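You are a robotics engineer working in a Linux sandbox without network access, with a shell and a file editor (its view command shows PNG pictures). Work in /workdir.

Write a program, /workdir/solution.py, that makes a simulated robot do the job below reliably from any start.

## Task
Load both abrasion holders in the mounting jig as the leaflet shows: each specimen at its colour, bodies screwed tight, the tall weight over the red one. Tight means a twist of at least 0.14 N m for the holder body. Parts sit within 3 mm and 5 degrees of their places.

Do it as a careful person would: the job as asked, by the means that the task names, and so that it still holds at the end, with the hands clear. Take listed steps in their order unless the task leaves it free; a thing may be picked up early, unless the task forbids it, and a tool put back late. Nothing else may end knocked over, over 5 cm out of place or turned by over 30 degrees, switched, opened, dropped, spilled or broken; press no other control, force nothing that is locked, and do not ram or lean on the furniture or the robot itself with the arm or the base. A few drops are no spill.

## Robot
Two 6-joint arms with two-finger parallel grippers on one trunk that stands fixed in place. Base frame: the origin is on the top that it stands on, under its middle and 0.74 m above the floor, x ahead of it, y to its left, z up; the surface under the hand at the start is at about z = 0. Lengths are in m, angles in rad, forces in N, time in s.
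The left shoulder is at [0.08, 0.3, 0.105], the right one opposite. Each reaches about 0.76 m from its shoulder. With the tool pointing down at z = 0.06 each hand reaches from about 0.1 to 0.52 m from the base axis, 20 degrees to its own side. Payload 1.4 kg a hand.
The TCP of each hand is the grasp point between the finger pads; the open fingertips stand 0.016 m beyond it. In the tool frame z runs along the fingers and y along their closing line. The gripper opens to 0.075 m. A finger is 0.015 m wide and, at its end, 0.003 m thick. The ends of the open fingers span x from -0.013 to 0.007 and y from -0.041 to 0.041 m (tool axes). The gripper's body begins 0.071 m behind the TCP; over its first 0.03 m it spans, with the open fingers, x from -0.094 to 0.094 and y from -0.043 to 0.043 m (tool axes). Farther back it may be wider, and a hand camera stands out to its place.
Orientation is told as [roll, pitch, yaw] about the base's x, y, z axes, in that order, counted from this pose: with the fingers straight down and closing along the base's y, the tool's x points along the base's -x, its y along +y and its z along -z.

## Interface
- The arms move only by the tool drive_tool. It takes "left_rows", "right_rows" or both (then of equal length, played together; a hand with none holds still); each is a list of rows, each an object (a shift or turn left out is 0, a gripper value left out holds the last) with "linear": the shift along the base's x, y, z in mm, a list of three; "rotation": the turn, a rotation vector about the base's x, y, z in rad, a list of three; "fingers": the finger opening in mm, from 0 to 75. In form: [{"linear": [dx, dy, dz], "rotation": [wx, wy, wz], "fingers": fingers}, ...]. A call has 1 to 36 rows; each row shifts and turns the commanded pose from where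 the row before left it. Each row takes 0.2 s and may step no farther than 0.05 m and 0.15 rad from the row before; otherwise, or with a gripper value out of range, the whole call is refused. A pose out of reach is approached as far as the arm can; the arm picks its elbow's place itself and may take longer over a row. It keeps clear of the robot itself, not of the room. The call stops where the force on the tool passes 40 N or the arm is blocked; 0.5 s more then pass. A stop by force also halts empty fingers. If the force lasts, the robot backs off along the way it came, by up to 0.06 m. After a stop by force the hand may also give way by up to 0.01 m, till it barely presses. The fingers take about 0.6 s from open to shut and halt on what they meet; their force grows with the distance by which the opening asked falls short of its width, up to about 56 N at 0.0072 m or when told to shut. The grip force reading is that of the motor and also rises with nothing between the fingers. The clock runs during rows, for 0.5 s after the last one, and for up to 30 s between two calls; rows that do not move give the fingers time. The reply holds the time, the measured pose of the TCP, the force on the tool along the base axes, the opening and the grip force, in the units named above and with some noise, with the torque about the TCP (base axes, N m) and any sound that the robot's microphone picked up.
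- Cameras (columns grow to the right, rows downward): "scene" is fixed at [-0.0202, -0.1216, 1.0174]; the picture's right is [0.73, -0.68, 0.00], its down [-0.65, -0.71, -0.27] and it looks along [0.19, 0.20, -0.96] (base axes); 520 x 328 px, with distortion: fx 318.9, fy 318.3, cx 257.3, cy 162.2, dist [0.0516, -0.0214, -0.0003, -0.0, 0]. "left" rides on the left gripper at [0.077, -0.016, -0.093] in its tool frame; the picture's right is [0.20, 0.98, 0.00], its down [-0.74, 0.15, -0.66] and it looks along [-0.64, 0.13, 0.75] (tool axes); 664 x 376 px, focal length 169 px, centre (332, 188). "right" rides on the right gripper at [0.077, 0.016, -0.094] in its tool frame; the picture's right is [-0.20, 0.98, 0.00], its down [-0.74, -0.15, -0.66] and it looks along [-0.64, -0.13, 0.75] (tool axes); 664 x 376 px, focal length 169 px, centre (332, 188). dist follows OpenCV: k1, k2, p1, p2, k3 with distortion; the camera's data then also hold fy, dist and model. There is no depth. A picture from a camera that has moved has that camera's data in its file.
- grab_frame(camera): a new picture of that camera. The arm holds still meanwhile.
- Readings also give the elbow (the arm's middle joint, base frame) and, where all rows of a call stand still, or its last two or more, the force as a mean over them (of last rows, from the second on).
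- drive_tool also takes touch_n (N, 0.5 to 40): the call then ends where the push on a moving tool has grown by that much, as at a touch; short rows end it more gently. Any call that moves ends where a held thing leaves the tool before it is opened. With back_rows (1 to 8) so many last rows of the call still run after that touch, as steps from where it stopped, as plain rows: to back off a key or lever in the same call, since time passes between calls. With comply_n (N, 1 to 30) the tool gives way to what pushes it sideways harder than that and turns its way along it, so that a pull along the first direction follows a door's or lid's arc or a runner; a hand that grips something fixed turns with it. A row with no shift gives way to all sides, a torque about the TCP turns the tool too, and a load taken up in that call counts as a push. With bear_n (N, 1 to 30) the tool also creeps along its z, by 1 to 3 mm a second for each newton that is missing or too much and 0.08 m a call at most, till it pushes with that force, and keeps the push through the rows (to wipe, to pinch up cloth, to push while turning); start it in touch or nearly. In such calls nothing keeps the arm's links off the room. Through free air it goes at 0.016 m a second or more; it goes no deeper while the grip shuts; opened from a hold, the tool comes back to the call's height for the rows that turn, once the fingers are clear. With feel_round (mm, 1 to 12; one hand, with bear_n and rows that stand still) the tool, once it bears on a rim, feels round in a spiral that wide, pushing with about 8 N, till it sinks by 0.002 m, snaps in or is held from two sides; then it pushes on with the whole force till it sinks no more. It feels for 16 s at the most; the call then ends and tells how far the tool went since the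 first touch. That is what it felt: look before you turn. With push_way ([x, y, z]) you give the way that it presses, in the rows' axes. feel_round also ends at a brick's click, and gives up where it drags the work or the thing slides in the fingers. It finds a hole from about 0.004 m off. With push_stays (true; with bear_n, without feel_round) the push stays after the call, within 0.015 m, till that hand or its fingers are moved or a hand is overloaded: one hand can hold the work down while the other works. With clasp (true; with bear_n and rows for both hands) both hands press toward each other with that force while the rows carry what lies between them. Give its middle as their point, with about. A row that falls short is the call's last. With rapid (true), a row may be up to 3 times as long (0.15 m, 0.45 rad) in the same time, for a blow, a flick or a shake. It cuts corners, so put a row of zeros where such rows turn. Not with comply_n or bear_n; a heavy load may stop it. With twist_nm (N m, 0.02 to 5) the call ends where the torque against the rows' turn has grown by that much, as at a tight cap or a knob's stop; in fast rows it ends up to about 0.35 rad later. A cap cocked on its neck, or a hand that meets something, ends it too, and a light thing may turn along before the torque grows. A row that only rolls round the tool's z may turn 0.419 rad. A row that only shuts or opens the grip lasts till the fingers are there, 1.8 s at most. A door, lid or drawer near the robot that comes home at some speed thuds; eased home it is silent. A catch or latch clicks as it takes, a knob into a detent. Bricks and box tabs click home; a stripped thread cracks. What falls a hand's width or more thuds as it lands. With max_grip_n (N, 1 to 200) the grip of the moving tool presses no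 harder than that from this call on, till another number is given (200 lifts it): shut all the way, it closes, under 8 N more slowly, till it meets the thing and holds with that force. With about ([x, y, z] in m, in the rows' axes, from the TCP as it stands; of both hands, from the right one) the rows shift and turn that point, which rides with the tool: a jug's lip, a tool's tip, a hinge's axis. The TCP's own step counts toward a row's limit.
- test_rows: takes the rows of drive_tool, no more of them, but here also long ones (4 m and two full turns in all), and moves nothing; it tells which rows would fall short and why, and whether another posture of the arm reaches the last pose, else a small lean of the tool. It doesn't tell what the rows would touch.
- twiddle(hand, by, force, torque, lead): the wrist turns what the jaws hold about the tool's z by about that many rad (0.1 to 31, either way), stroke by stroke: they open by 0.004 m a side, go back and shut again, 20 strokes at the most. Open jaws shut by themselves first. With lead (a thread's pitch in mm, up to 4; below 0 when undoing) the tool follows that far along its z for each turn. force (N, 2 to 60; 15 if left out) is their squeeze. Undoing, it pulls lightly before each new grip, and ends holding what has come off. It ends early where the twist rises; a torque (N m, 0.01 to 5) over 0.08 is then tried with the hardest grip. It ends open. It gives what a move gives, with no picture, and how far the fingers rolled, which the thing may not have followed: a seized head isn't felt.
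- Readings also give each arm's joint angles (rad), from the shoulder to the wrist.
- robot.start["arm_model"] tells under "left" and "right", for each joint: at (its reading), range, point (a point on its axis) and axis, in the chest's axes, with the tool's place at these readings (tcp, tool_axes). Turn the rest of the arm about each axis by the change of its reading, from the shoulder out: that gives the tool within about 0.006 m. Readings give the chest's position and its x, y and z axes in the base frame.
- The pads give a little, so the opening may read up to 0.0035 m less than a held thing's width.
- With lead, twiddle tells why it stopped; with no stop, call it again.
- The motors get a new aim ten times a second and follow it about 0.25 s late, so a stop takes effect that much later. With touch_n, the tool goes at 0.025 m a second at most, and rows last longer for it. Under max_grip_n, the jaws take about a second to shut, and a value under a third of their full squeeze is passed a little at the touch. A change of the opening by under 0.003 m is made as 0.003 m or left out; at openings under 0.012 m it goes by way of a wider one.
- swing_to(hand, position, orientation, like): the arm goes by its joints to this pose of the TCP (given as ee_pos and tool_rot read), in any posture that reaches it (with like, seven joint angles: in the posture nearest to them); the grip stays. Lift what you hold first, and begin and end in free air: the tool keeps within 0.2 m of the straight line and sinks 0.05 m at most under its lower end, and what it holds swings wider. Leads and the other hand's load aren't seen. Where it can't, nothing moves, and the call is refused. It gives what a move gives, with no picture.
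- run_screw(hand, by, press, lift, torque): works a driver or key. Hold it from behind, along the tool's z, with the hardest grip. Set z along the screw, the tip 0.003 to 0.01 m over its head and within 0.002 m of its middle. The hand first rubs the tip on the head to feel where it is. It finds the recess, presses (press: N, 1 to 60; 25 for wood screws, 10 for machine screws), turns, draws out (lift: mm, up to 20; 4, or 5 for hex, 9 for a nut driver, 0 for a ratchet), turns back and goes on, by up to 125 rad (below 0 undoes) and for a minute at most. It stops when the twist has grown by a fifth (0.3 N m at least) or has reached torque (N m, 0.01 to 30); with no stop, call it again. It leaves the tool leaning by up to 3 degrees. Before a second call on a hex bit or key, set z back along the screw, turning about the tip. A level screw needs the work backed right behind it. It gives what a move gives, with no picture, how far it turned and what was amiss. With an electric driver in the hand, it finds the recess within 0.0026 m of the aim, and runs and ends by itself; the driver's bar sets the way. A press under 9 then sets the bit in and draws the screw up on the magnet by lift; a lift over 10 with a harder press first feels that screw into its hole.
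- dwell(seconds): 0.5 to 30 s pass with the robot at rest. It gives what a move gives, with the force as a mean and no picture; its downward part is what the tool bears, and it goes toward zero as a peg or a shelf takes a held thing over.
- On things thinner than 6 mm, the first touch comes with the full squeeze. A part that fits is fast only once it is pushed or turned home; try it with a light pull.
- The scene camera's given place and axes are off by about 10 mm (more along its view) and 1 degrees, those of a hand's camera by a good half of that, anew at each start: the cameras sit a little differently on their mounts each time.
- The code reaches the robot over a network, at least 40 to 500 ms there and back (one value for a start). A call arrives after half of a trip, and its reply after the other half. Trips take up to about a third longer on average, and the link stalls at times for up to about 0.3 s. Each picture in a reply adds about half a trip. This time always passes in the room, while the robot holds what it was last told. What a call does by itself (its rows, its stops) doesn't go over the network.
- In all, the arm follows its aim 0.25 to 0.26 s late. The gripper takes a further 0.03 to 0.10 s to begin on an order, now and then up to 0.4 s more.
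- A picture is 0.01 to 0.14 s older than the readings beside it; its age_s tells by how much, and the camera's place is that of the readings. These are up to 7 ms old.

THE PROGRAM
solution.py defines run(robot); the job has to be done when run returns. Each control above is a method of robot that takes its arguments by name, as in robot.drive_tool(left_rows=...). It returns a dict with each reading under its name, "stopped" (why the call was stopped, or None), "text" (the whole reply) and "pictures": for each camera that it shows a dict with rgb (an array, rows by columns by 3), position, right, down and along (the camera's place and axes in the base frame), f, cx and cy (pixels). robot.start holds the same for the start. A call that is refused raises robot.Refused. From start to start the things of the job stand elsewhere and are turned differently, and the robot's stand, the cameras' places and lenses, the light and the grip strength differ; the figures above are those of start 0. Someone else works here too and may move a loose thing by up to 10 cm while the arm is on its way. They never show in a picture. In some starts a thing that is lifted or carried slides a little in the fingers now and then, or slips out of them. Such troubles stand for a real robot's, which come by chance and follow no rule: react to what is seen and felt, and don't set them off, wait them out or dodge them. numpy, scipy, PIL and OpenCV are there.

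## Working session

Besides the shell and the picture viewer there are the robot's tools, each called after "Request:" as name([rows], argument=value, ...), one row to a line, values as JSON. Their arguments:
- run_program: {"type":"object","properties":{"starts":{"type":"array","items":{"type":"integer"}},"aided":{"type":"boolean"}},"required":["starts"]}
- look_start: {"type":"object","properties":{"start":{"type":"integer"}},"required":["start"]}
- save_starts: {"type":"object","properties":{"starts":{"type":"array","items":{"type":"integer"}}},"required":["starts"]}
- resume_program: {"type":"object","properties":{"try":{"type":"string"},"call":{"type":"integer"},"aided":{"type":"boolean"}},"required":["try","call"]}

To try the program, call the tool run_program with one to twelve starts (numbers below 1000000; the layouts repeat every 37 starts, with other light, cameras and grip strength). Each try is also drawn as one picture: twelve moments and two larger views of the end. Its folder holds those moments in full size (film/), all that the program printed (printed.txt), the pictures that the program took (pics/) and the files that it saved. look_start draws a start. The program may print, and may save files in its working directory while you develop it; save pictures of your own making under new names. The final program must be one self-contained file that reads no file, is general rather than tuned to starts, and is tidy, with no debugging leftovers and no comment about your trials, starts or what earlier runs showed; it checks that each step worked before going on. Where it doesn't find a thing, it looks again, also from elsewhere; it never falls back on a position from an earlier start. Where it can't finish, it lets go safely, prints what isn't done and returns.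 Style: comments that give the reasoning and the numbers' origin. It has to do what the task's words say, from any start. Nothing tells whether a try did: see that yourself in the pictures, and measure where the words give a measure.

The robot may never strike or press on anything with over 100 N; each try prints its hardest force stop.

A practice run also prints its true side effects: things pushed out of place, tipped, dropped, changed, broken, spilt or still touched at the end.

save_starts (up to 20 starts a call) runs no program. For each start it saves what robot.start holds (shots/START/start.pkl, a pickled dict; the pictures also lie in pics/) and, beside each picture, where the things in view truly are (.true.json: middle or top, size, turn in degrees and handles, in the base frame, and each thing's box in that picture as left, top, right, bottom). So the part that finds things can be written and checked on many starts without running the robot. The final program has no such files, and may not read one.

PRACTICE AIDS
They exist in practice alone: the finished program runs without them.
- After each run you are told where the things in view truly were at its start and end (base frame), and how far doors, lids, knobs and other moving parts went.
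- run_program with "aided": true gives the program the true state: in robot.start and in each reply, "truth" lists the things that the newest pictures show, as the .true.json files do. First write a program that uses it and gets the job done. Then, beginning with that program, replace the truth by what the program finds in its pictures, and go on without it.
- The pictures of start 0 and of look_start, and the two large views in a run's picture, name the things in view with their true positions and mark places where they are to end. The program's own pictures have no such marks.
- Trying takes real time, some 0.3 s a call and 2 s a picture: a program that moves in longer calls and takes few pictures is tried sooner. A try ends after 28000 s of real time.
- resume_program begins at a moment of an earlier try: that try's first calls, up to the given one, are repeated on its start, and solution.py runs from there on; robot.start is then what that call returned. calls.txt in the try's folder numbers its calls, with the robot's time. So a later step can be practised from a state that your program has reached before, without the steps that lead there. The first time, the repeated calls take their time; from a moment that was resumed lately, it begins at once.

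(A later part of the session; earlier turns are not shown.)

```bash
cd /workdir; cat src/e_arm.py src/f_plan.py
```

```text
from d_scene import *  # dev


# ---------------------------------------------------------------------------- moving an arm

class Trouble(Exception):
    """A step didn't go as planned."""


class Arm(ArmModel):
    """Drives one arm in joint space, making up for the friction of its soft joints.

    A joint comes to rest short of its aim by a band (friction, against the way it last moved)
    plus a droop (gravity). Both are learnt from the readings and added to the next aim.
    """

    # From ramps of the aim against the readings: half the width of each joint's dead band, and
    # how far from the wanted place a joint may stick after it has broken loose.
    BAND = np.array([5, 13, 10, 7, 7, 9]) * 1e-3
    SLIP = np.array([2, 5, 3.5, 2, 1.7, 2.5]) * 1e-3
    STIFFNESS = np.array([80, 80, 80, 10, 10, 10.0])     # N m per rad

    def __init__(self, robot, name, belief):
        super().__init__(name, robot.start, belief)
        self.robot, self.reply = robot, robot.start
        self.aim = self.posture.q.copy()
        self.droop, self.band = np.zeros(6), self.BAND.copy()
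        self.held, self.parked = None, False

    def note(self, q):
        """Take in new joint readings: the gears' play is taken up within about 3 mrad."""
        moved = q - self.posture.q
        self.belief.fade(self.drift, np.exp(-np.abs(moved) / 0.2 - np.abs(moved).max()), self.DRIFT)
        self.posture = self.posture._replace(q=q, side=(self.posture.side + moved / 0.003).clip(-1, 1))

    def call(self, control, **arguments):
        try:
            self.reply = getattr(self.robot, control)(**arguments)
        except self.robot.Refused as refusal:
            raise Trouble(f"the robot refused {control}: {refusal}") from None
        # The tool's pose is read more steadily than the joints, so these are reckoned from it.
        rough = np.array(self.reply[self.name + "_joint angles"])[self.chain.moving]
        self.note(self.chain.inverse(*self.read_pose(self.reply), rough)[0])
        self.posture = self.posture._replace(opening=self.reply[self.name + "_gripper_width"])
        return self.reply

    def look(self):
        picture = self.robot.grab_frame(camera=self.name)["pictures"][self.name]
        R = camera_axes(picture) @ self.mount[1].T
        self.note(self.chain.inverse(picture["position"] - R @ self.mount[0], R, self.posture.q)[0])
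        return View(picture, self.posture)

    def drive(self, aims, rest=2, fingers=None, **options):
        """Send the joints' aims, one a row, and let the arm settle for so many rows."""
        aims = np.clip(aims, self.chain.limits[:, 0] + 0.005, self.chain.limits[:, 1] - 0.005)
        p, R, _, _ = self.chain.forward(np.vstack([self.aim, aims]))
        rows = []
        for shift, w in zip(np.diff(p, axis=0), turn_of(R[1:] @ np.swapaxes(R[:-1], 1, 2))):
            parts = int(max(np.linalg.norm(shift) / 0.049, np.linalg.norm(w) / 0.149)) + 1     # a row's limits
            rows += [{"linear": (shift / MM / parts).tolist(), "rotation": (w / parts).tolist()} for _ in range(parts)]
        rows += [{"linear": [0, 0, 0]} for _ in range(rest)]
        if fingers is not None:
            rows[0]["fingers"] = float(np.clip(fingers / MM, 0, 75))
        self.aim = aims[-1].copy()
        for first in range(0, len(rows), 36):
            reply = self.call("drive_tool", **{self.name + "_rows": rows[first:first + 36]}, **options)
            short = [key for key in reply if "out of reach" in key]
            if reply["stopped"] or short:
                # The robot has dropped the rest of the rows and now aims at about where it is.
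                self.aim = self.posture.q.copy()
                raise Trouble(f"the {self.name} arm was stopped: {reply['stopped'] or reply[short[0]]}")

    def synchronise(self):
        """Rows are steps from the robot's last aim; an absolute move in free air tells that aim."""
        p, R, _, _ = self.chain.forward(self.posture.q)
        self.aim = self.posture.q.copy()
        angles = Rotation.from_matrix(R @ FINGERS_DOWN).as_euler("xyz")
        self.call("swing_to", hand=self.name, position=p.tolist(), orientation=angles.tolist())

    def lead(self, q):
        """By how much the aim has to lead the joints to carry the load, friction aside."""
        load = self.chain.torques(q, self.posture.payload) - self.chain.torques(q)
        return self.droop - load / self.STIFFNESS

    def move(self, path, pace=1.0, rest=2, free=True, **options):
        """Go through the postures of a path. Only in free air can the lags be learnt."""
        start, aims = self.posture.q, []
        lag, way = self.aim - start - self.lead(start), np.zeros(6)
        for goal in path:
            p, R, _, _ = self.chain.forward(np.linspace(start, goal, 9))
            size = max(np.linalg.norm(np.diff(p, axis=0), axis=1).max() / 0.03,
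                       np.linalg.norm(turn_of(R[1:] @ np.swapaxes(R[:-1], 1, 2)), axis=1).max() / 0.11)
            way = np.sign(goal - start) * (np.abs(goal - start) > 4e-4)
            lag = np.where(way, self.band * way, lag)
            steps = np.linspace(start, goal, int(8 * size / pace) + 2)[1:]
            aims += list(steps + self.lead(steps) + lag)
            start = goal
        before = self.posture.q
        self.drive(aims, rest, **options)
        if free:
            miss = (start - self.posture.q) * np.abs(way)
            if np.abs(start - before).max() > 0.06:     # another posture: mostly the droop is new
                self.droop += 0.5 * miss
                self.band += 0.1 * miss * way
            else:
                stuck = np.abs(self.posture.q - before) < 0.3 * np.abs(start - before)
                miss = np.where(stuck, way * np.maximum(np.abs(miss), 0.003), miss)
                self.droop += 0.35 * miss
                self.band += 0.35 * miss * way
            self.band = self.band.clip(0.3 * self.BAND, 2.2 * self.BAND)

    def solve(self, p, R, seed=None):
        """The postures for these true poses of the tool."""
        q, room = self.reach(p, R, seed)
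        if room.min() < 0:
            raise Trouble(f"the {self.name} arm can't reach there")
        return q

    def line(self, p, R):
        """Postures along the straight line from the tool's true pose to this one."""
        tool = self.frame()
        share = np.linspace(0, 1, int(np.linalg.norm(p - tool.p) / 0.02) + 2)[1:, None]
        return self.solve(tool.p + share * (p - tool.p), turn(share * turn_of(R @ tool.R.T)) @ tool.R, self.posture.q)

    def dip(self, q, depth):
        """The posture in which the shoulder alone has lowered the tool by that much."""
        p, _, points, axes = self.chain.forward(q)
        return q + np.eye(6)[1] * depth / -np.cross(axes[1], p - points[1])[2]

    def press(self, depth, more):
        """Lower the tool by the shoulder alone: by that depth, or by the angle more if that is more."""
        q = self.posture.q
        step = self.dip(q, depth) - q
        self.move([q + np.eye(6)[1] * max(step[1], more)], pace=0.15, rest=3, free=False)

    def settle(self, p, R, point, within, gap=0.0):
        """Bring the tool to a pose, or to where a dip by gap will take it there.

        The tolerances (sideways, height, lean, yaw) hold at the given point. As every joint that
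        breaks loose adds an error of its own, only the most promising set of joints is moved.
        Returns whether the tool stood within the tolerances already.
        """
        sets = np.array([[(k >> j) & 1 for j in range(6)] for k in range(1, 64)], bool)
        droop, band = self.droop.copy(), self.band.copy()
        for attempt in range(10):
            goal = self.solve(p, R, self.posture.q)
            _, _, points, axes = self.truly(self.posture._replace(q=goal))
            M = np.vstack([np.cross(axes, point - points).T, axes.T])
            if gap:
                # The shoulder's arc is exact, so a miss along it costs nothing but height.
                M[[0, 1, 3, 4, 5]] -= np.outer(M[[0, 1, 3, 4, 5], 1], M[2] / M[2, 1])
            M /= np.array(within)[[0, 0, 1, 2, 2, 3], None]
            miss = M @ (self.dip(goal, -gap) - self.posture.q)
            worst = max(np.hypot(*miss[:2]), abs(miss[2]), np.hypot(*miss[3:5]), abs(miss[5]))
            print("      settle", self.name, np.round(miss * np.array(within)[[0, 0, 1, 2, 2, 3]] * 1000, 1))  # dev
            if worst < (1 if attempt < 6 else 1.5):
                return attempt == 0
            A = M * sets[:, None]
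            steps = np.linalg.solve(np.swapaxes(A, 1, 2) @ A + 1e-3 * np.eye(6), (miss @ A)[..., None])[..., 0]
            cost = ((steps @ M.T - miss) ** 2).sum(1) + 0.5 * ((A * self.SLIP) ** 2).sum((1, 2))
            self.move([self.posture.q + steps[cost.argmin()]], rest=3)
            # A hand that is held back by something must not learn to push ever harder.
            self.droop = self.droop.clip(droop - self.BAND, droop + self.BAND)
        self.droop, self.band = droop, band
        self.relax()
        if worst > 3:
            raise Trouble(f"the {self.name} hand doesn't get to where it should be")
        return False

    def relax(self):
        """Take the push off whatever the tool touches, without moving it."""
        self.drive([self.posture.q + self.lead(self.posture.q)], rest=1)

    def fingers(self, opening, force=200):
        self.drive([self.aim], rest=3, fingers=opening, max_grip_n=force)

    def balls(self, q, opening, load=None):
        """Middles and radii of balls that cover hand, arm and load in these postures."""
        p, R, points, _ = self.truly(self.posture._replace(q=q))
        # The fingers widen toward the tool's -x: from 13 mm at their ends to 72 mm at their roots.
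        hand = [(x, side * (opening / MM + thick) / 2, z, thick / 2) for side in (1, -1)
                for z, thick, far, n in ((14.6, 2.8, -9, 4), (8, 4, -14, 4), (0, 5.5, -22, 5), (-10, 7.4, -33, 5),
                                         (-22, 12, -48, 5), (-34, 14, -62, 5), (-48, 22, -74, 5), (-62, 26, -74, 4))
                for x in np.linspace(6.5 - thick / 2, far + thick / 2, n)]
        hand += [(x, y, -90, 21) for x in (-73, -40, -7) for y in (-42, -14, 14, 42)]
        hand += [(-44, 0, -130, 42), (-44, 0, -170, 48), (40, 0, -108, 22), (*(self.mount[0] / MM + [5, 0, -8]), 24)]
        hand = np.array(hand) * MM
        if load is not None:
            hand = np.vstack([hand, np.c_[load, np.zeros(len(load))]])
        links = [points[..., a, :] + share * (points[..., a + 1, :] - points[..., a, :])
                 for a in (1, 2) for share in (0.2, 0.4, 0.6, 0.8, 1.0)]
        middles = np.concatenate([hand[:, :3] @ np.swapaxes(R, -1, -2) + p[..., None, :], np.stack(links, -2)], -2)
        return middles, np.r_[hand[:, 3], np.full(len(links), 0.048)]
from e_arm import *  # dev


# ---------------------------------------------------------------------------- planning

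# How each kind is held: the opening that is read then, the opening on the way in and out, the
# height of the fingertips over its underside (all mm), the squeeze (N), its mass (kg), and how
# far it is lifted straight up (mm).
Hold = namedtuple("Hold", "width wide narrow tips force mass lift")
HOLDS = {
    "ring": Hold(46, 64, 56, 10, 200, 0.05, 30),            # by its collar, or else its hexagon
    "specimen": Hold(36.5, 50, 46, -3, 2, 0, 25),           # by its rim, which stands free; gently
    "foam": Hold(34.5, 50, 46, -2.5, 2, 0, 25),
    "insert": Hold(13.6, 32, 24, 8.5, 200, 0.05, 30),       # by its stem
    "body": Hold(22.8, 42, 36, 31, 200, 0.1, 35),           # by its neck
    "spindle": Hold(16.5, 32, 28, 39, 200, 0.05, 35),       # by its collar
    "low weight": Hold(53.6, 72, 68, 5, 200, 0.33, 35),
    "tall weight": Hold(53.6, 72, 68, 9, 200, 0.52, 40),
    "skirt": Hold(54.3, 70, 70, 4, 40, 0, 25),              # the body again, for turning it
    "tamp": Hold(0, 0, 0, 0, 20, 0, 25),                    # shut fingers, for pressing a disc flat
}
TILTS = np.array([0, 0.12, 0.24, 0.36, 0.48, 0.6, 0.72])
PARKED = 0.9    # the bearing of an arm while the other one works: outward, clear of it


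def grip_for(kind, tilt, yaw=0.0):
    """The pose in the tool of a level part that is taken with the fingers leaning by tilt."""
    R = (turn([0, -tilt, 0]) @ FINGERS_DOWN).T @ about_z(yaw)
    # The part's axis runs through the middle of the fingers' ends, which are 12 mm wide and
    # 16 mm beyond the TCP; tilted, it keeps toward their lower corner, where they reach deepest.
    return np.array([0.002 * np.sin(tilt), 0, 0.016]) - R @ UP * (HOLDS[kind].tips + 3 * np.sin(tilt)) * MM, R


def grips_for(kind, tilts=TILTS):
    """The grips to choose from. A ring's flats face the pads, so a grip that is too low can't turn it."""
    pairs = [grip_for(kind, tilt, np.pi / 6 * (kind == "ring")) for tilt in tilts]
    return tuple(np.array(column) for column in zip(*pairs))


def tool_pose(grip, p, R):
    """Where the tool has to be for the part that it holds to have the pose (p, R)."""
    tool = R @ np.swapaxes(grip[1], -1, -2)
    return p - apply(tool, grip[0]), tool


class Planner:
    """Chooses postures and paths that keep clear of the things, the mast and the other arm."""

    def __init__(self, scene, arms):
        self.scene, self.arms = scene, arms
        self.shunned = []       # postures in which the present step has failed

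    def clearance(self, arm, q, opening, handled=(), load=None):
        """The least distance of arm and load from all else; the fingers may meet what is handled."""
        middles, radii = arm.balls(q, opening, load)
        gaps = middles[..., 2] - radii
        mast = np.hypot(middles[..., 0], middles[..., 1]) - radii
        gaps = np.minimum(gaps, np.minimum(mast - 0.04, np.maximum(mast - 0.06, gaps - 0.06)))
        for other in self.arms:
            # Foot and shoulder, with the robot's own margin; of the arm's own, only the hand keeps clear.
            foot = np.linalg.norm(middles[..., :2] - other.chain.foot[:2], axis=-1) - 0.075
            foot = np.maximum(foot, middles[..., 2] - 0.17) - radii
            gaps = np.minimum(gaps, np.where((other is arm) & (radii > 0.045), 1, foot))
            if other is not arm:
                theirs, sizes = other.balls(self.hub(other, PARKED), 0.075)
                for middle, size in zip(theirs[sizes > 0.023], sizes[sizes > 0.023]):
                    gaps = np.minimum(gaps, np.linalg.norm(middles - middle, axis=-1) - radii - size - 0.03)
        for thing in self.scene.things():
            if thing.parent not in self.arms:
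                frame = thing.frame()
                local = (middles - frame.p) @ frame.R
                beyond = np.maximum(thing.shape.corners.min(0) - local, local - thing.shape.corners.max(0))
                near = (beyond.max(-1) - radii < 0.04) & ((thing not in handled) | (radii > 0.0065))
                # The leaflet is found by its colour alone, to about 8 mm.
                doubt = 0.008 if thing is self.scene.leaflet else 0
                gap = thing.shape.distance(local[near]) - np.broadcast_to(radii, near.shape)[near] - doubt
                gaps[near] = np.minimum(gaps[near], gap)
        return gaps.min(-1)

    def stances(self, arm, kind, grip, p, R, rise, opening, handled):
        """For each grip the cost of the best way to stand over a place, and the part's axes then.

        The tool has to get straight down by rise to the pose (p, R) of the part, which may be
        turned by any angle that its symmetry allows.
        """
        count = 6 if kind == "ring" else 24
        turned = R @ about_z(np.arange(count) * 2 * np.pi / count)
        at, tool = tool_pose((grip[0][:, None], grip[1][:, None]), p, turned)
        heights = np.array([0, 0.3, 0.65, 1])[:, None, None, None] * rise * UP
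        q, room = arm.reach(at + heights, tool)
        room = room.min(0)
        able = room > 0.05
        cost = np.full(able.shape, np.inf)
        if able.any():
            q = q[:, able]
            gap = self.clearance(arm, q, opening, handled).min(0)
            lean = np.arccos(np.clip(-tool[..., 2, 2], -1, 1))[able]
            # Wanted: 15 mm of room, joints off their limits, an arm that isn't stretched (the
            # elbow's angle is 0 then), upright fingers and a wrist that is little rolled.
            cost[able] = np.where(gap > 0.002, 3 * (1 - gap / 0.015).clip(0) ** 2 + 2 * (1 - room[able] / 0.2).clip(0) ** 2
                                  + 2 * (0.8 - q[0, :, 2]).clip(0) + 2 * lean ** 2 + 0.2 * q[0, :, 5] ** 2, np.inf)
            for posture in self.shunned:
                cost[able] += 2 * (posture.arm is arm) * (np.abs(q - posture.q).max(-1).min(0) < 0.3)
        return cost.min(1), turned[cost.argmin(1)]

    def hub(self, arm, bearing, radius=0.2, z=0.23, tilt=0.3):
        """A posture with the hand drawn in, well above all parts; bearing counts outward."""
        heading = about_z(bearing * np.sign(arm.chain.foot[1]))
        return arm.chain.inverse(arm.chain.foot + heading @ [radius, 0, z], heading @ turn([0, -tilt, 0]) @ FINGERS_DOWN)[0]

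    def viewpoints(self, arm, place):
        """Postures spread over the arm's reach, those first from which it sees the place best."""
        hubs = np.array([(bearing, *rest) for bearing in np.arange(-1.75, 1.6, 0.25)
                         for rest in ((0.17, 0.17, 0), (0.2, 0.23, 0.3), (0.29, 0.19, 0.4), (0.38, 0.18, 0.55))])
        q = np.array([self.hub(arm, *hub) for hub in hubs])
        q = q[(arm.chain.room(q) > 0.03) & (self.clearance(arm, q, 0.075) > 0.02)]
        # The camera's view is free of the fingers up to a little beyond the point under them.
        under = arm.chain.forward(q)[0] * [1, 1, 0]
        spread = []
        for posture in q[np.argsort(np.linalg.norm(under + 0.04 * unit(under - arm.chain.foot) - place * [1, 1, 0], axis=1))]:
            if all(np.abs(posture - other).max() > 0.33 for other in spread):
                spread.append(posture)
        return spread

    def route(self, arm, goal, opening, load=None):
        """A path in joint space: straight if that is clear, else raised or drawn in on the way."""
        def ways_out(q):
            hub = np.r_[q[0], self.hub(arm, 0)[1:5], q[5]]
            raised = [q - np.eye(6)[1] * angle for angle in (0, 0.1, 0.22, 0.4)]
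            return np.array(raised + [r + share * (hub - r) for r in raised[::2] for share in (0.3, 0.6)] + [hub])

        def gaps(a, b):
            steps = int(np.abs(b - a)[..., :5].max() / 0.04) + 3
            return self.clearance(arm, np.linspace(a, b, min(steps, 30)), opening, load=load)

        start = arm.posture.q
        first, last = ways_out(start), ways_out(goal)
        leave, arrive = gaps(start, first), gaps(goal, last)
        # The ends may be as close as they are; between them the lag of the joints asks for 20 mm.
        short = [(np.minimum(g[0], 0.02) - g.min(0)).clip(0) for g in (leave, arrive)]
        between = gaps(*np.broadcast_arrays(first[:, None], last[None])).min(0)
        length = (np.abs(first - start).max(1)[:, None] + np.abs(first[:, None] - last).max(2) + np.abs(last - goal).max(1))
        cost = 300 * (short[0][:, None] + short[1] + (0.02 - between).clip(0)) + length
        i, j = np.unravel_index(cost.argmin(), cost.shape)
        if between[i, j] < min(0.004, leave[0, 0], arrive[0, 0]) - 1e-4:
            raise Trouble(f"the {arm.name} arm has no free way there")
        return [q for q, needed in ((first[i], i), (last[j], j), (goal, True)) if needed]
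```

```bash
cd /workdir; sed -n 1,320p src/g_job.py
```

```text
from f_plan import *  # dev


# ---------------------------------------------------------------------------- looking about

# Bearing, radius, height and tilt of the first pictures. The hand stays drawn in, which is safe
# before anything is known, and the different openings show the camera where the fingers are.
SURVEY = ((1.1, 0.2, 0.23, 0.3), (0.45, 0.2, 0.23, 0.3), (-0.15, 0.2, 0.23, 0.3), (-0.65, 0.2, 0.23, 0.3),
          (-1.1, 0.2, 0.23, 0.3), (-1.1, 0.17, 0.16, 0), (-0.35, 0.17, 0.16, 0), (0.5, 0.17, 0.16, 0))
SURVEY_OPENINGS = (75, 50, 25, 25, 50, 25, 25, 75)


class Lookout:
    """Moves the arms about, one at a time, and keeps the scene up to date."""

    def __init__(self, robot):
        self.belief = Belief()
        self.arms = [Arm(robot, name, self.belief) for name in ("left", "right")]
        self.scene = Scene(self.belief, self.arms)
        self.planner = Planner(self.scene, self.arms)

    def travel(self, arm, goal, opening=None):
        for other in self.arms:
            if other is not arm:
                self.park(other)
        load = arm.held.shape.corners[::3] @ arm.held.R.T + arm.held.p if arm.held else None
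        path = self.planner.route(arm, goal, max(arm.posture.opening, opening or 0), load)
        arm.parked = False
        arm.move(path, rest=4, fingers=opening)

    def park(self, arm):
        if not arm.parked:
            arm.move(self.planner.route(arm, self.planner.hub(arm, PARKED), arm.posture.opening))
            arm.parked = True

    def lift(self, arm, rise):
        """Raise the hand straight up, or by the shoulder where the wrist's range doesn't allow that."""
        tool = arm.frame()
        try:
            path = arm.line(tool.p + rise * UP, tool.R)
        except Trouble:
            path = [arm.dip(arm.posture.q, -rise)]
        arm.move(path, pace=0.5, rest=3)

    def look(self, arm, *things):
        """Take a picture, place the camera by jig and board, and tell which of the things it shows."""
        view = arm.look()
        for plate in (self.scene.jig, self.scene.board):
            if plate.parent:
                self.scene.locate(view, plate)
        return view, [self.scene.locate(view, thing) for thing in things]

    def wake(self, arm):
        """Lift the hand straight over the spindles that it may straddle, then draw it in."""
        p, R, _, _ = arm.chain.forward(arm.posture.q)
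        away = p - arm.chain.foot
        bearing = np.arctan2(away[1], away[0])
        for tilt in (0.3, 0.45, 0.15, 0.6, 0):
            leaning = turn(about_z(bearing) @ [0, -tilt, 0]) @ R
            if arm.chain.room(arm.chain.inverse(np.r_[p[:2], 0.18], leaning, arm.posture.q)[0]) > 0.05:
                break
        arm.move(arm.line(np.r_[p[:2], 0.18], leaning))
        arm.synchronise()
        arm.move([self.planner.hub(arm, bearing * np.sign(arm.chain.foot[1])), self.planner.hub(arm, PARKED)])
        arm.parked = True

    def sweep(self, arm, turned):
        views = []
        for (bearing, *rest), opening in zip(SURVEY, SURVEY_OPENINGS):
            arm.move([self.planner.hub(arm, bearing + turned, *rest)], rest=4, fingers=opening * MM)
            views.append(arm.look())
            for finger in views[-1].hand[:2]:
                fit = views[-1].fit(finger)
                if fit.quality > 0.4:       # right fits give 0.5 to 0.8
                    views[-1].accept(fit)
        arm.move([self.planner.hub(arm, PARKED)])
        return views

    def calibrate(self, views):
        """Learn an arm's errors from the jig, outward from the picture that shows it best."""
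        first = self.scene.find_plate(self.scene.jig, views)
        for view in sorted(views, key=lambda view: np.abs(view.posture.q - first.posture.q).sum()) if first else ():
            self.scene.recall(view)
        return bool(first)

    def survey(self):
        scene, views, known = self.scene, {arm: [] for arm in self.arms}, {}
        for arm in self.arms:
            self.wake(arm)
        for turned in (0, 0.25, -0.2):
            for arm in self.arms:
                views[arm] += self.sweep(arm, turned)
                known[arm] = known.get(arm) or self.calibrate(views[arm])
            sure = [view for arm in self.arms if known[arm] for view in views[arm]]
            if sure and scene.find_plate(scene.board, sure):
                break
        else:
            raise Trouble("the jig and the specimens' board aren't found")
        scene.stock_board()
        scene.find_leaflet(sure)
        # Now the hands may reach out. Close pictures of the jig tell how the stretched arms sag.
        for arm in self.arms:
            for count, q in enumerate(self.planner.viewpoints(arm, scene.jig.frame().p)[:6]):
                if count < 2 or not known[arm]:
                    self.travel(arm, q, 0.075)
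                    views[arm].append(self.look(arm)[0] if known[arm] else arm.look())
                    known[arm] = known[arm] or self.calibrate(views[arm])
            if not known[arm]:
                raise Trouble(f"the {arm.name} camera doesn't find the jig")
        every = [view for arm in self.arms for view in views[arm]]
        for view in every:
            scene.recall(view)
        scene.find_leaflet(every)
        scene.find_parts(every)
        for arm in self.arms:
            self.belief.reset(arm.drift, arm.DRIFT)

    def seek(self, part):
        """Look for a missing part: first round the place where it was, then everywhere."""
        arms = sorted(self.arms, key=lambda arm: np.linalg.norm(part.last_place - arm.chain.foot))
        stops = [self.planner.viewpoints(arm, part.last_place) for arm in arms]
        for first, last in ((0, 3), (3, 7), (7, 14)):
            for arm, postures in zip(arms, stops):
                views = []
                for q in postures[first:last]:
                    self.travel(arm, q, 0.075)
                    views.append(self.look(arm)[0])
                    self.scene.forget_gone(views[-1])
                self.scene.find_parts(views)
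                if part.parent:
                    return
        raise Trouble(f"the {part.kind} isn't found")


# ---------------------------------------------------------------------------- the job

# Where each kind belongs, in mm over the pocket's floor: the height of its underside when it is
# home, when it meets what guides it, and when it may be let go; and how well (mm) it is aimed.
Seat = namedtuple("Seat", "home rim release aim")
SEATS = {
    "ring": Seat(0, 5, 2.5, 0.7),
    "specimen": Seat(2, 16, 22.5, 0.5),
    "foam": Seat(4, 16, 22, 0.5),
    "insert": Seat(6.5, 16, 9.5, 0.5),
    "body": Seat(11.4, 16, 13, 0.5),
    "spindle": Seat(35, 56.4, 39, 0.6),
    "low weight": Seat(89, 130, 92, 0.8),
    "tall weight": Seat(89, 130, 92, 0.8),
}
POCKETS = np.array([[-55, 8, 12], [55, 8, 12]]) * MM
FINGERTIPS = np.array([[6.5, 0, 16], [-6, 0, 16]]) * MM     # the corners of their ends, in the tool
SIDES = ("left", "right")
DISCS = ("specimen", "foam")
STANDING = ("ring", "insert", "body", "low weight", "tall weight")     # can be set down on the table
# Where to aim (mm off the axis) after each miss; the holes are about 1 mm wider than the parts.
SECOND_AIMS = ((0, 0), (0, 0), (1.2, 0), (-1.2, 0), (0, 1.2), (0, -1.2))
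# The shoulder's pushes (rad) beyond its friction: the last one makes about 7 N at mid reach.
PUSHES = (0.006, 0.016, 0.028)
# The twist (N m, as read) that tells the thread's end. Friction reads as about 0.1, so this is
# well over the 0.14 that is asked for. The thread is two turns long.
TIGHT = 0.5


class Job(Lookout):
    """Builds the two holders, part by part."""

    def __init__(self, robot):
        super().__init__(robot)
        self.stacks = [[], []]      # what has been put at each of the jig's two stations
        self.turned = [0.0, 0.0]    # how far each body has been screwed on

    # ------------------------------------------------------------------------ places

    def guide(self, kind, station):
        """What a part of that kind goes into or over."""
        stack = self.stacks[station]
        return self.scene.jig if kind == "ring" else stack[{"spindle": 4, "low weight": 5, "tall weight": 5}.get(kind, 0)]

    def seat(self, kind, station, height):
        """The point at a height in mm on the axis of what guides that kind to its place."""
        jig, guide = self.scene.jig.frame(), self.guide(kind, station).frame()
        floor = jig.p + jig.R @ POCKETS[station]
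        if kind == "ring":
            return floor + height * MM * UP
        return guide.p + guide.R[:, 2] * (floor[2] + height * MM - guide.p[2])

    def height(self, part, station):
        """How high (mm) the part is over its station's floor."""
        return (part.frame().p - self.seat("ring", station, 0))[2] / MM

    def off_axis(self, part, station):
        """How far (mm) the part is from its station's axis."""
        return np.linalg.norm(part.frame().p - self.seat(part.kind, station, self.height(part, station))) / MM

    def in_hand(self, arm):
        tool, own = arm.frame(), arm.held.frame()
        return (own.p - tool.p) @ tool.R, tool.R.T @ own.R

    # ------------------------------------------------------------------------ choosing

    def delivery(self, arm, kind, grips, station):
        seat = SEATS[kind]
        low = seat.release - 2
        return self.planner.stances(arm, kind, grips, self.seat(kind, station, low), self.scene.jig.frame().R,
                                    (seat.rim + 18 - low) * MM, HOLDS[kind].narrow * MM, [self.scene.jig, *self.stacks[station]])

    def free_spots(self, arm, kind, grips):
        """Places on the table where a part could be set down, with the stances there."""
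        spots = self.scene.bare[np.linalg.norm(self.scene.bare - [0.3, 0, 0], axis=1) < 0.3]
        for thing in self.scene.things():
            if thing.parent not in self.arms:
                frame = thing.frame()
                spots = spots[thing.shape.distance((spots + 0.005 * UP - frame.p) @ frame.R) > 0.055]
        hold = HOLDS[kind]
        return spots, [self.planner.stances(arm, kind, grips, spot, np.eye(3), hold.lift * MM, hold.wide * MM, []) for spot in spots]

    def choose(self, part, station):
        """The arm, grip and yaw for taking the part, and where to set it down if no grip suits both ends."""
        kind, hold, frame, grips = part.kind, HOLDS[part.kind], part.frame(), grips_for(part.kind)
        takes = [self.planner.stances(arm, kind, grips, frame.p, about_z(yaw_of(frame.R)), hold.lift * MM, hold.wide * MM,
                                      [part, self.scene.jig, *self.stacks[station]]) for arm in self.arms]
        take = np.array([cost for cost, _ in takes])
        give = np.array([self.delivery(arm, kind, grips, station)[0] for arm in self.arms])
        total, spot = take + give, None
        if total.min() > 4 and kind in STANDING:
            (spots, left), (_, right) = (self.free_spots(arm, kind, grips) for arm in self.arms)
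            for place, *stances in zip(spots, left, right):
                there = np.array([cost for cost, _ in stances])
                relayed = take + there + (there + give).min() + 1.5
                if relayed.min() < total.min():
                    total, spot = relayed, place
        if np.isinf(total.min()):
            raise Trouble(f"no arm can take the {kind} to its place")
        a, g = np.unravel_index(total.argmin(), total.shape)
        print("  choose", kind, station, self.arms[a].name, total.min(), "take", take[a, g], "tilt", TILTS[g], spot)  # dev
        return self.arms[a], (grips[0][g], grips[1][g]), yaw_of(takes[a][1][g]) - yaw_of(frame.R), spot

    # ------------------------------------------------------------------------ taking and letting go

    def holds(self, arm, kind):
        return abs(arm.posture.opening / MM - HOLDS[kind].width) < 4.5

    def watch(self, arm, *others):
        """Make sure that the part is still held, and tell whether a new picture shows it."""
        if not self.holds(arm, arm.held.kind):
            raise Trouble(f"the {arm.held.kind} has slipped out of the fingers")
        return self.look(arm, arm.held, *others)[1][0]

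    def pick(self, arm, part, grip, yaw):
        hold, planned = HOLDS[part.kind], part.frame().p

        def pose(rise):
            frame = part.frame()
            gripped = frame.p + (frame.R[:, 2] - UP) * hold.tips * MM
            return tool_pose(grip, gripped + rise * UP, about_z(yaw_of(frame.R) + yaw))

        def confirm():
            view, (seen,) = self.look(arm, part)
            if part in self.scene.loose and seen is False:
                part.forget()
            gone = self.scene.forget_gone(view)
            if not part.parent or gone or np.linalg.norm(part.frame().p - planned) > 0.012:
                raise Trouble("things don't lie as they did")
            return seen

        # The first look is from over the tallest loose part, in case one has been moved here.
        hover = arm.solve(*pose(hold.lift * MM))
        self.travel(arm, arm.dip(hover, min(hold.tips + hold.lift - 70, 0) * MM), hold.wide * MM)
        sightings = [confirm()]
        for rise in (hold.lift * MM, 0.012):
            arm.move(arm.line(*pose(rise)), pace=0.5, rest=3)
            sightings.append(confirm())
        if not any(sightings):
            part.forget()
            raise Trouble(f"the {part.kind} isn't where it was")
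        arm.move(arm.line(*pose(0.002)), pace=0.4, rest=3)
        for _ in range(2):
            settled = arm.settle(*pose(0), part.frame().p + UP * hold.tips * MM, (0.0012, 0.0014, 0.03, 0.06))
            confirm()
            if settled:
                break
        arm.fingers(0, hold.force)
        print("   gripped", part.kind, arm.posture.opening, arm.reply[arm.name + "_finger_force"])  # dev
        if not self.holds(arm, part.kind):
            raise Trouble(f"the fingers didn't close on the {part.kind}")
        part.hand_over(arm, [0.001, 0.0003, 0.001, 0.008, 0.02, 0.04 * (part.kind == "ring")])
        # Closing has brought the gripped place to the middle between the fingers.
        part.p[1] -= (part.p + part.R @ UP * (hold.tips + 4) * MM)[1]
        arm.held, arm.posture = part, arm.posture._replace(payload=hold.mass)
        self.lift(arm, hold.lift * MM)
        self.watch(arm)

    def let_go(self, arm, opening, relax=True):
        arm.held, arm.posture = None, arm.posture._replace(payload=0.0)
        if relax:
            arm.relax()
        arm.fingers(opening)

    def set_down(self, arm, spot=None):
        """Stand the held part on the table: at that spot, or wherever it is easiest."""
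        part, hold = arm.held, HOLDS[arm.held.kind]
        spots, stances = self.free_spots(arm, part.kind, tuple(g[None] for g in self.in_hand(arm)))
        costs = np.array([cost[0] for cost, _ in stances]) + (0 if spot is None else 50 * np.linalg.norm(spots - spot, axis=1))
        if not np.isfinite(costs).any():
            raise Trouble(f"there is no place to set the {part.kind} down")
        spot, R = spots[costs.argmin()], stances[costs.argmin()][1][0]
        self.travel(arm, arm.solve(*tool_pose(self.in_hand(arm), spot + hold.lift * MM * UP, R)))
        self.watch(arm)
        arm.move(arm.line(*tool_pose(self.in_hand(arm), spot + 0.007 * UP, R)), pace=0.4, rest=3)
        for push in PUSHES[:2]:
            arm.press(part.frame().p[2] + 0.002, push)
        frame = part.frame()
        self.let_go(arm, hold.wide * MM)
        part.put(self.belief, frame.p * [1, 1, 0], about_z(yaw_of(frame.R)), lying(0.002, 0.1 * (part.kind == "ring")))
        self.lift(arm, hold.lift * MM)

    def fetch(self, part, station):
        for _ in range(3):
            arm, grip, yaw, spot = self.choose(part, station)
            self.pick(arm, part, grip, yaw)
```

```bash
cd /workdir; sed -n 321,630p src/g_job.py; cat tmp/m1.py; cat dev/build.py
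```

```text
            if spot is None:
                return
            self.set_down(arm, spot)
        raise Trouble(f"the {part.kind} can't be taken so that it fits")

    # ------------------------------------------------------------------------ fitting

    def place(self, arm, station):
        """Bring the held part to its seat, let it go there, and see that it has stayed."""
        part, stack = arm.held, self.stacks[station]
        cost, turned = self.delivery(arm, part.kind, tuple(g[None] for g in self.in_hand(arm)), station)
        if np.isinf(cost[0]):
            raise Trouble(f"the {part.kind} can't be brought to its place as it is held")
        yaw = yaw_of(turned[0]) - yaw_of(self.scene.jig.frame().R)

        def pose(height, aside=0.0, twist=0.0):
            R = about_z(yaw_of(self.scene.jig.frame().R) + yaw + twist)
            return tool_pose(self.in_hand(arm), self.seat(part.kind, station, height) + aside, R)

        self.travel(arm, arm.solve(*pose(SEATS[part.kind].rim + 18)))
        self.watch(arm, *stack[:1], *stack[4:])
        if part.kind in DISCS:
            # The fingers don't fit into the ring, and touching its rim would push them aside:
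            # the disc is dropped in with the fingertips 3.5 mm over the rim.
            p, R = self.in_hand(arm)
            height = SEATS[part.kind].rim + 3.5 - ((FINGERTIPS - p) @ R)[:, 2].min() / MM
            self.line_up(arm, station, lambda: pose(height), height, 0)
        else:
            self.insert(arm, station, pose)
        if not self.holds(arm, part.kind):
            raise Trouble(f"the {part.kind} has slipped out of the fingers")
        self.let_go(arm, HOLDS[part.kind].narrow * MM, part.kind not in DISCS)
        self.assume_seated(part, station)
        self.lift(arm, 0.01 if part.kind == "spindle" else 0.02)
        seen = self.look(arm, *dict.fromkeys([stack[0]] if part.kind in DISCS else [stack[0], part]))[1][-1]
        print("    placed", part.kind, seen, self.height(part, station), self.off_axis(part, station))  # dev

    def line_up(self, arm, station, pose, height, gap):
        """Look and correct in turn, until the held part is at that pose, or a dip by gap over it."""
        kind, sightings = arm.held.kind, []
        arm.move([arm.dip(arm.solve(*pose(), arm.posture.q), -gap - 0.001)], pace=0.4, rest=3)
        within = (SEATS[kind].aim * MM, 0.003 if gap else 0.002, 0.025, 0.025 if kind == "ring" else 0.2)
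        for _ in range(4):
            sightings.append(self.watch(arm))
            if arm.settle(*pose(), self.seat(kind, station, height), within, gap):
                break
        # The spindle's thin, mirroring shaft isn't always made out, but the pads keep it straight.
        if not any(sightings) and kind != "spindle":
            raise Trouble(f"the {kind} isn't seen between the fingers")

    def insert(self, arm, station, pose):
        """Lower the held part until it is felt to be home; if it meets a rim, aim anew."""
        part, seat = arm.held, SEATS[arm.held.kind]
        inside = max(seat.release, seat.rim - 4)

        def height():
            return self.height(part, station)

        def descend(goal):
            for push in PUSHES:
                if height() > goal:
                    arm.press((height() - goal + 1.5) * MM, push)
            report("dipped")  # dev

        def wring():
            """Press with 5 to 9 N and twist: a close fit binds except at some angles."""
            twists = np.array([0, 0.6, 0, -0.6, 0] if part.kind == "ring" else [0, 0.5, 1, 0.5, 0, -0.5, -1]) * 0.26
            path = arm.solve(*pose(max(height() - 12, seat.home - 7), aside, twists), arm.posture.q)
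            arm.move(path, pace=0.35, rest=3, free=False)
            report("wrung")  # dev

        def guided():
            return self.off_axis(part, station) < 6.5

        def report(label):  # dev
            print("   ", label, part.kind, height(), (part.frame().p - self.seat(part.kind, station, height()))[:2] / MM, part.frame().R[:2, 2], arm.reply[arm.name + "_wrist_force"])  # dev

        for aim in SECOND_AIMS:
            aside = about_z(yaw_of(arm.frame().R)) @ [*aim, 0] * MM
            self.line_up(arm, station, lambda: pose(seat.rim - 1, aside), seat.rim - 1, 0.008)
            descend(inside)
            if height() > inside:
                wring()
            if height() < inside:
                break
            # It stands on the rim, which tells its height better than the pictures did, and it
            # may have been pushed about between the fingers.
            self.belief.loosen(part.entries, [0.001, 0, 0.001, 0, 0.01, 0])
            own, under = part.frame(), self.guide(part.kind, station).frame()
            J = (np.r_[UP, np.cross(own.p, UP)] @ (own.J - under.J))[None]
            self.belief.measure(J, [np.clip(seat.rim - height(), -3, 3) * MM], 0.001)
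            report("blocked")  # dev
        else:
            raise Trouble(f"the {part.kind} doesn't go into its place")
        if height() > seat.release + 4 and guided():
            arm.move(arm.line(*pose(seat.release - 2, aside)), pace=0.25, rest=3, free=False)
            descend(seat.release)
        for _ in range(2):
            if height() > seat.release and guided():
                wring()
        if height() > seat.release + 1 or not guided():
            for back in (height() + 2, seat.rim + 10):
                arm.move(arm.line(*pose(back, aside)), pace=0.25, free=False)
            raise Trouble(f"the {part.kind} doesn't go home")

    def assume_seated(self, part, station):
        guide, stack = self.guide(part.kind, station), self.stacks[station]
        under = guide.frame()
        # The ring has 1.7 mm and 7 degrees of play in its pocket; the others stand on what is under them.
        sigma = lying(0.001, 0.05) if part.kind == "ring" else [0.0005, 0.0005, 0.001, 0.005, 0.005, 0]
        part.put(guide, (self.seat(part.kind, station, SEATS[part.kind].home) - under.p) @ under.R, np.eye(3), sigma)
        stack.append(part)
        self.belief.loosen(stack[0].entries, lying(0.0005, 0.02))

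    def tamp(self, disc, station):
        """Feel whether the disc lies flat in the ring; if it hangs on the rim, drag it off."""
        top, grips = SEATS[disc.kind].home + disc.shape.corners[:, 2].max() / MM, grips_for("tamp", TILTS[2:])
        stances = [self.planner.stances(arm, "tamp", grips, self.seat(disc.kind, station, top), np.eye(3), 0.025, 0.046,
                                        [self.scene.jig, *self.stacks[station]]) for arm in self.arms]
        costs = np.array([cost + 0.7 * arm.parked for arm, (cost, _) in zip(self.arms, stances)])
        if np.isinf(costs.min()):
            raise Trouble("no arm can reach into the ring")
        a, g = np.unravel_index(costs.argmin(), costs.shape)
        arm = self.arms[a]

        def pose(height, aside=0.0):
            return tool_pose((grips[0][g], grips[1][g]), self.seat(disc.kind, station, height) + aside, stances[a][1][g])

        def tips():
            tool = arm.frame()
            return (tool.p + FINGERTIPS @ tool.R.T - self.seat("ring", station, 0))[:, 2].min() / MM

        self.travel(arm, arm.solve(*pose(32)), 0.046)
        view, _ = self.look(arm)
        # The ring's bore mirrors what lies in it: the specimen's colour, until the foam covers that.
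        shown = self.scene.share(view, self.scene.colours[self.scene.jig][station], self.seat(disc.kind, station, 14), 0.009)
        print("    shown", shown)  # dev
        if shown is not None and (shown > 0.5) != (disc.kind == "specimen"):
            self.stacks[station].pop().forget()
            raise Trouble(f"the {disc.kind} isn't in the ring")
        arm.fingers(0, HOLDS["tamp"].force)
        arm.settle(*pose(22), self.seat(disc.kind, station, 22), (0.002, 0.003, 0.05, 0.3))
        arm.move(arm.line(*pose(top + 5)), pace=0.3, rest=2, free=False)
        for radius in (0.005, 0.007, 0.008, 0):
            # A disc that hangs on the rim stands at least 5 mm higher in the middle.
            for push in PUSHES[:2]:
                if tips() > top + 3:
                    arm.press((tips() - top + 1) * MM, push)
            print("    tamped", disc.kind, tips())  # dev
            if tips() < top + 3:
                break
            if not radius:
                raise Trouble(f"the {disc.kind} doesn't lie flat")
            circle = np.vstack([ring_of(radius, 0, 8), ring_of(radius, 0, 8)[:2], np.zeros(3)])
            arm.move(arm.solve(*pose(tips() - 5, circle), arm.posture.q), pace=0.2, rest=2, free=False)
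        self.lift(arm, 0.028)

    def stroke(self, station):
        """The arm, its grip on the body's skirt, and the yaws between which it can turn it farthest."""
        yaws = np.arange(0, 4 * np.pi, np.pi / 24)
        at, best = self.stacks[station][-1].frame().p, (-np.inf,)
        for arm in self.arms:
            for tilt in TILTS[:5]:
                grip = grip_for("skirt", tilt)
                q, room = arm.reach(*tool_pose(grip, at, about_z(yaws)))
                above = arm.reach(*tool_pose(grip, at + HOLDS["skirt"].lift * MM * UP, about_z(yaws)))[1]
                able = (np.minimum(room, above) > 0.08) & (q[:, 2] > 0.5)
                able &= self.planner.clearance(arm, q, HOLDS["skirt"].wide * MM, [self.scene.jig, *self.stacks[station]]) > 0.005
                ends = np.flatnonzero(np.diff(np.r_[0, able, 0])).reshape(-1, 2) - [0, 1]
                for low, high in yaws[ends]:
                    length = min(high - low, 3.3)
                    worth = length - 3 * tilt - 0.5 * arm.parked - sum(p.arm is arm for p in self.planner.shunned)
                    if length > 0.6 and worth > best[0]:
                        best = worth, arm, grip, (low + high + length) / 2, (low + high - length) / 2
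        if len(best) == 1:
            raise Trouble("no arm has room to turn the body")
        print("   stroke", best[1].name, best[0], best[3] - best[4])  # dev
        return best[1:]

    def screw(self, body, station):
        """Turn the body by its skirt, stroke by stroke, until the thread's end stops it."""
        ring, skirt = self.stacks[station][0], HOLDS["skirt"]
        arm, grip, first, last = self.stroke(station)

        def pose(yaw, rise=0.0):
            return tool_pose(grip, body.frame().p + rise * UP, about_z(yaw))

        def arc(start, end, rise=0.0):
            return arm.solve(*pose(np.linspace(start, end, int(abs(end - start) / 0.1) + 2)[1:], rise))

        self.travel(arm, arm.solve(*pose(first, skirt.lift * MM)), skirt.wide * MM)
        self.look(arm, body)
        arm.move(arm.line(*pose(first, 0.002)), pace=0.4, rest=3)
        twists, step, limit = [], 0.3, self.turned[station] + 6 * np.pi
        while True:
            arm.settle(*pose(first), body.frame().p, (0.0015, 0.002, 0.03, 0.1))
            arm.fingers(0, skirt.force)
            if not self.holds(arm, "skirt"):
                raise Trouble("the fingers didn't close on the body's skirt")
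            yaw = first + wrap(yaw_of(arm.frame().R @ grip[1]) - first)
            while yaw - step > last - 0.1 and max(twists, default=0) < TIGHT:
                # Aiming 3 mm low keeps the threads in touch. The twist begins to rise 30 degrees
                # before the end; from then on small steps keep it under 1 N m.
                arm.move(arc(yaw, yaw - step, -0.003), rest=0, free=False)
                yaw -= step
                self.turned[station] += step
                twists.append(arm.reply[arm.name + "_ft_torque"][2])
                step = 0.04 if twists[-1] > np.median(twists[:20]) + 0.08 else 0.12 if self.turned[station] > 11.5 else 0.3
            tight = max(twists, default=0) >= TIGHT
            early = tight and self.turned[station] < 3 * np.pi
            if early:       # cocked on its thread: back off, so that it can drop straight
                arm.move(arc(yaw, first), rest=1, free=False)
                self.turned[station] -= first - yaw
            self.let_go(arm, skirt.wide * MM)
            self.belief.loosen(ring.entries, lying(0.0005, 0.02))
            self.belief.loosen(body.entries, [0, 0, 0.001, 0, 0, 0])
            self.look(arm, body)
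            print("    turned", self.turned[station], self.height(body, station), np.round(twists[-12:], 2))  # dev
            if early or self.turned[station] > limit:
                raise Trouble("the body binds before the thread's end" if early else "the body doesn't get tight")
            if tight:
                break
            arm.move(arc(yaw, first), rest=3)
        self.lift(arm, 0.03)

    # ------------------------------------------------------------------------ the steps

    def recover(self):
        """After a mishap: let go of what isn't held well, and get the hand into free air."""
        for arm in self.arms:
            if not arm.parked:
                self.planner.shunned.append(arm.posture)
                if arm.held and self.holds(arm, arm.held.kind):
                    arm.relax()
                else:
                    if arm.held:
                        arm.held.forget()
                    self.let_go(arm, arm.posture.opening + 0.012 * (arm.posture.opening > 0.005))
                self.lift(arm, 0.035)
                arm.synchronise()

    def load(self, part, station):
        """One step of the leaflet at one station, tried anew from wherever a mishap leaves it."""
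        self.planner.shunned, failures = [], 0
        while True:
            try:
                if failures:
                    self.recover()
                if failures % 3 == 2 and part.parent in self.arms and part.kind in STANDING:
                    self.set_down(part.parent)
                for missing in (part, *self.scene.loose):
                    if not missing.parent and (missing is part or part.parent not in self.arms):
                        self.seek(missing)
                if part not in self.stacks[station]:
                    if part.parent not in self.arms:
                        self.fetch(part, station)
                    self.place(part.parent, station)
                if part.kind in DISCS:
                    self.tamp(part, station)
                elif part.kind == "body":
                    self.screw(part, station)
                return
            except Trouble as trouble:
                failures += 1
                print(f"{part.kind}: {trouble}")
                if failures == 8:
                    raise

    def steps(self):
        """The leaflet's steps in their order, each for both stations."""
        scene = self.scene
        for kind in ("ring", "specimen", "foam", "insert", "body", "spindle", "weight"):
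            if kind == "specimen":
                parts = [scene.specimens[scene.colours[scene.board].index(c)] for c in scene.colours[scene.jig]]
            elif kind == "weight":
                parts = [scene.loose[LOOSE.index("tall weight" if c == "red" else "low weight")] for c in scene.colours[scene.jig]]
            else:
                # The part that lies farther to the left goes to the left station.
                parts = [p for p in (*scene.loose, *scene.foams, *scene.spindles) if p.kind == kind]
                parts.sort(key=lambda part: -(part.frame().p if part.parent else part.last_place)[1])
            yield from zip(parts, (0, 1))

    def finish(self):
        """Put down whatever is still held, and draw both hands back from the work."""
        for arm in self.arms:
            try:
                if arm.held:
                    self.set_down(arm)
                self.park(arm)
            except Trouble as trouble:
                print(f"The {arm.name} hand isn't clear: {trouble}")


def run(robot):
    job, left = Job(robot), ["all steps"]
    try:
        job.survey()
        steps = list(job.steps())
        for done, step in enumerate(steps):
            left = [f"{SIDES[station]} {part.kind}" for part, station in steps[done:]]
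            job.load(*step)
        print("Both holders are loaded.")
    except Trouble as trouble:
        print(f"Giving up: {trouble}. Not done: {', '.join(left)}.")
    job.finish()
VERBOSE=True
def run(robot):
    job=Job(robot); job.survey()
    print([ (p.kind,p.parent and p.frame().p) for p in job.scene.loose])
    try:
        for part,s in job.steps():
            checkpoint(job,(part.kind,s)); job.load(part,s); truth(part.kind.split()[0])
        builtins.print('DONE')
    except Trouble as t:
        builtins.print('GAVE UP',part.kind,s,t)
    checkpoint(job,'end')
    job.finish()
import sys,glob,re
main=sys.argv[1] if len(sys.argv)>1 else None
src=''
for f in sorted(glob.glob('/workdir/src/[a-z]_*.py')):
    t=open(f).read()
    t=re.sub(r'^from [a-z]_\w+ import \*.*\n','',t,flags=re.M)
    if main=='final': t=''.join(l for l in t.splitlines(True) if not l.rstrip().endswith('# dev'))
    src+=t
if main!='final':
    if main: src+='\n\n'+open(main).read()
    src+='\n\n'+open('/workdir/dev/harness.py').read()
open('/workdir/solution.py','w').write(src); compile(src,'solution.py','exec'); print(len(src.splitlines()),'lines')
```

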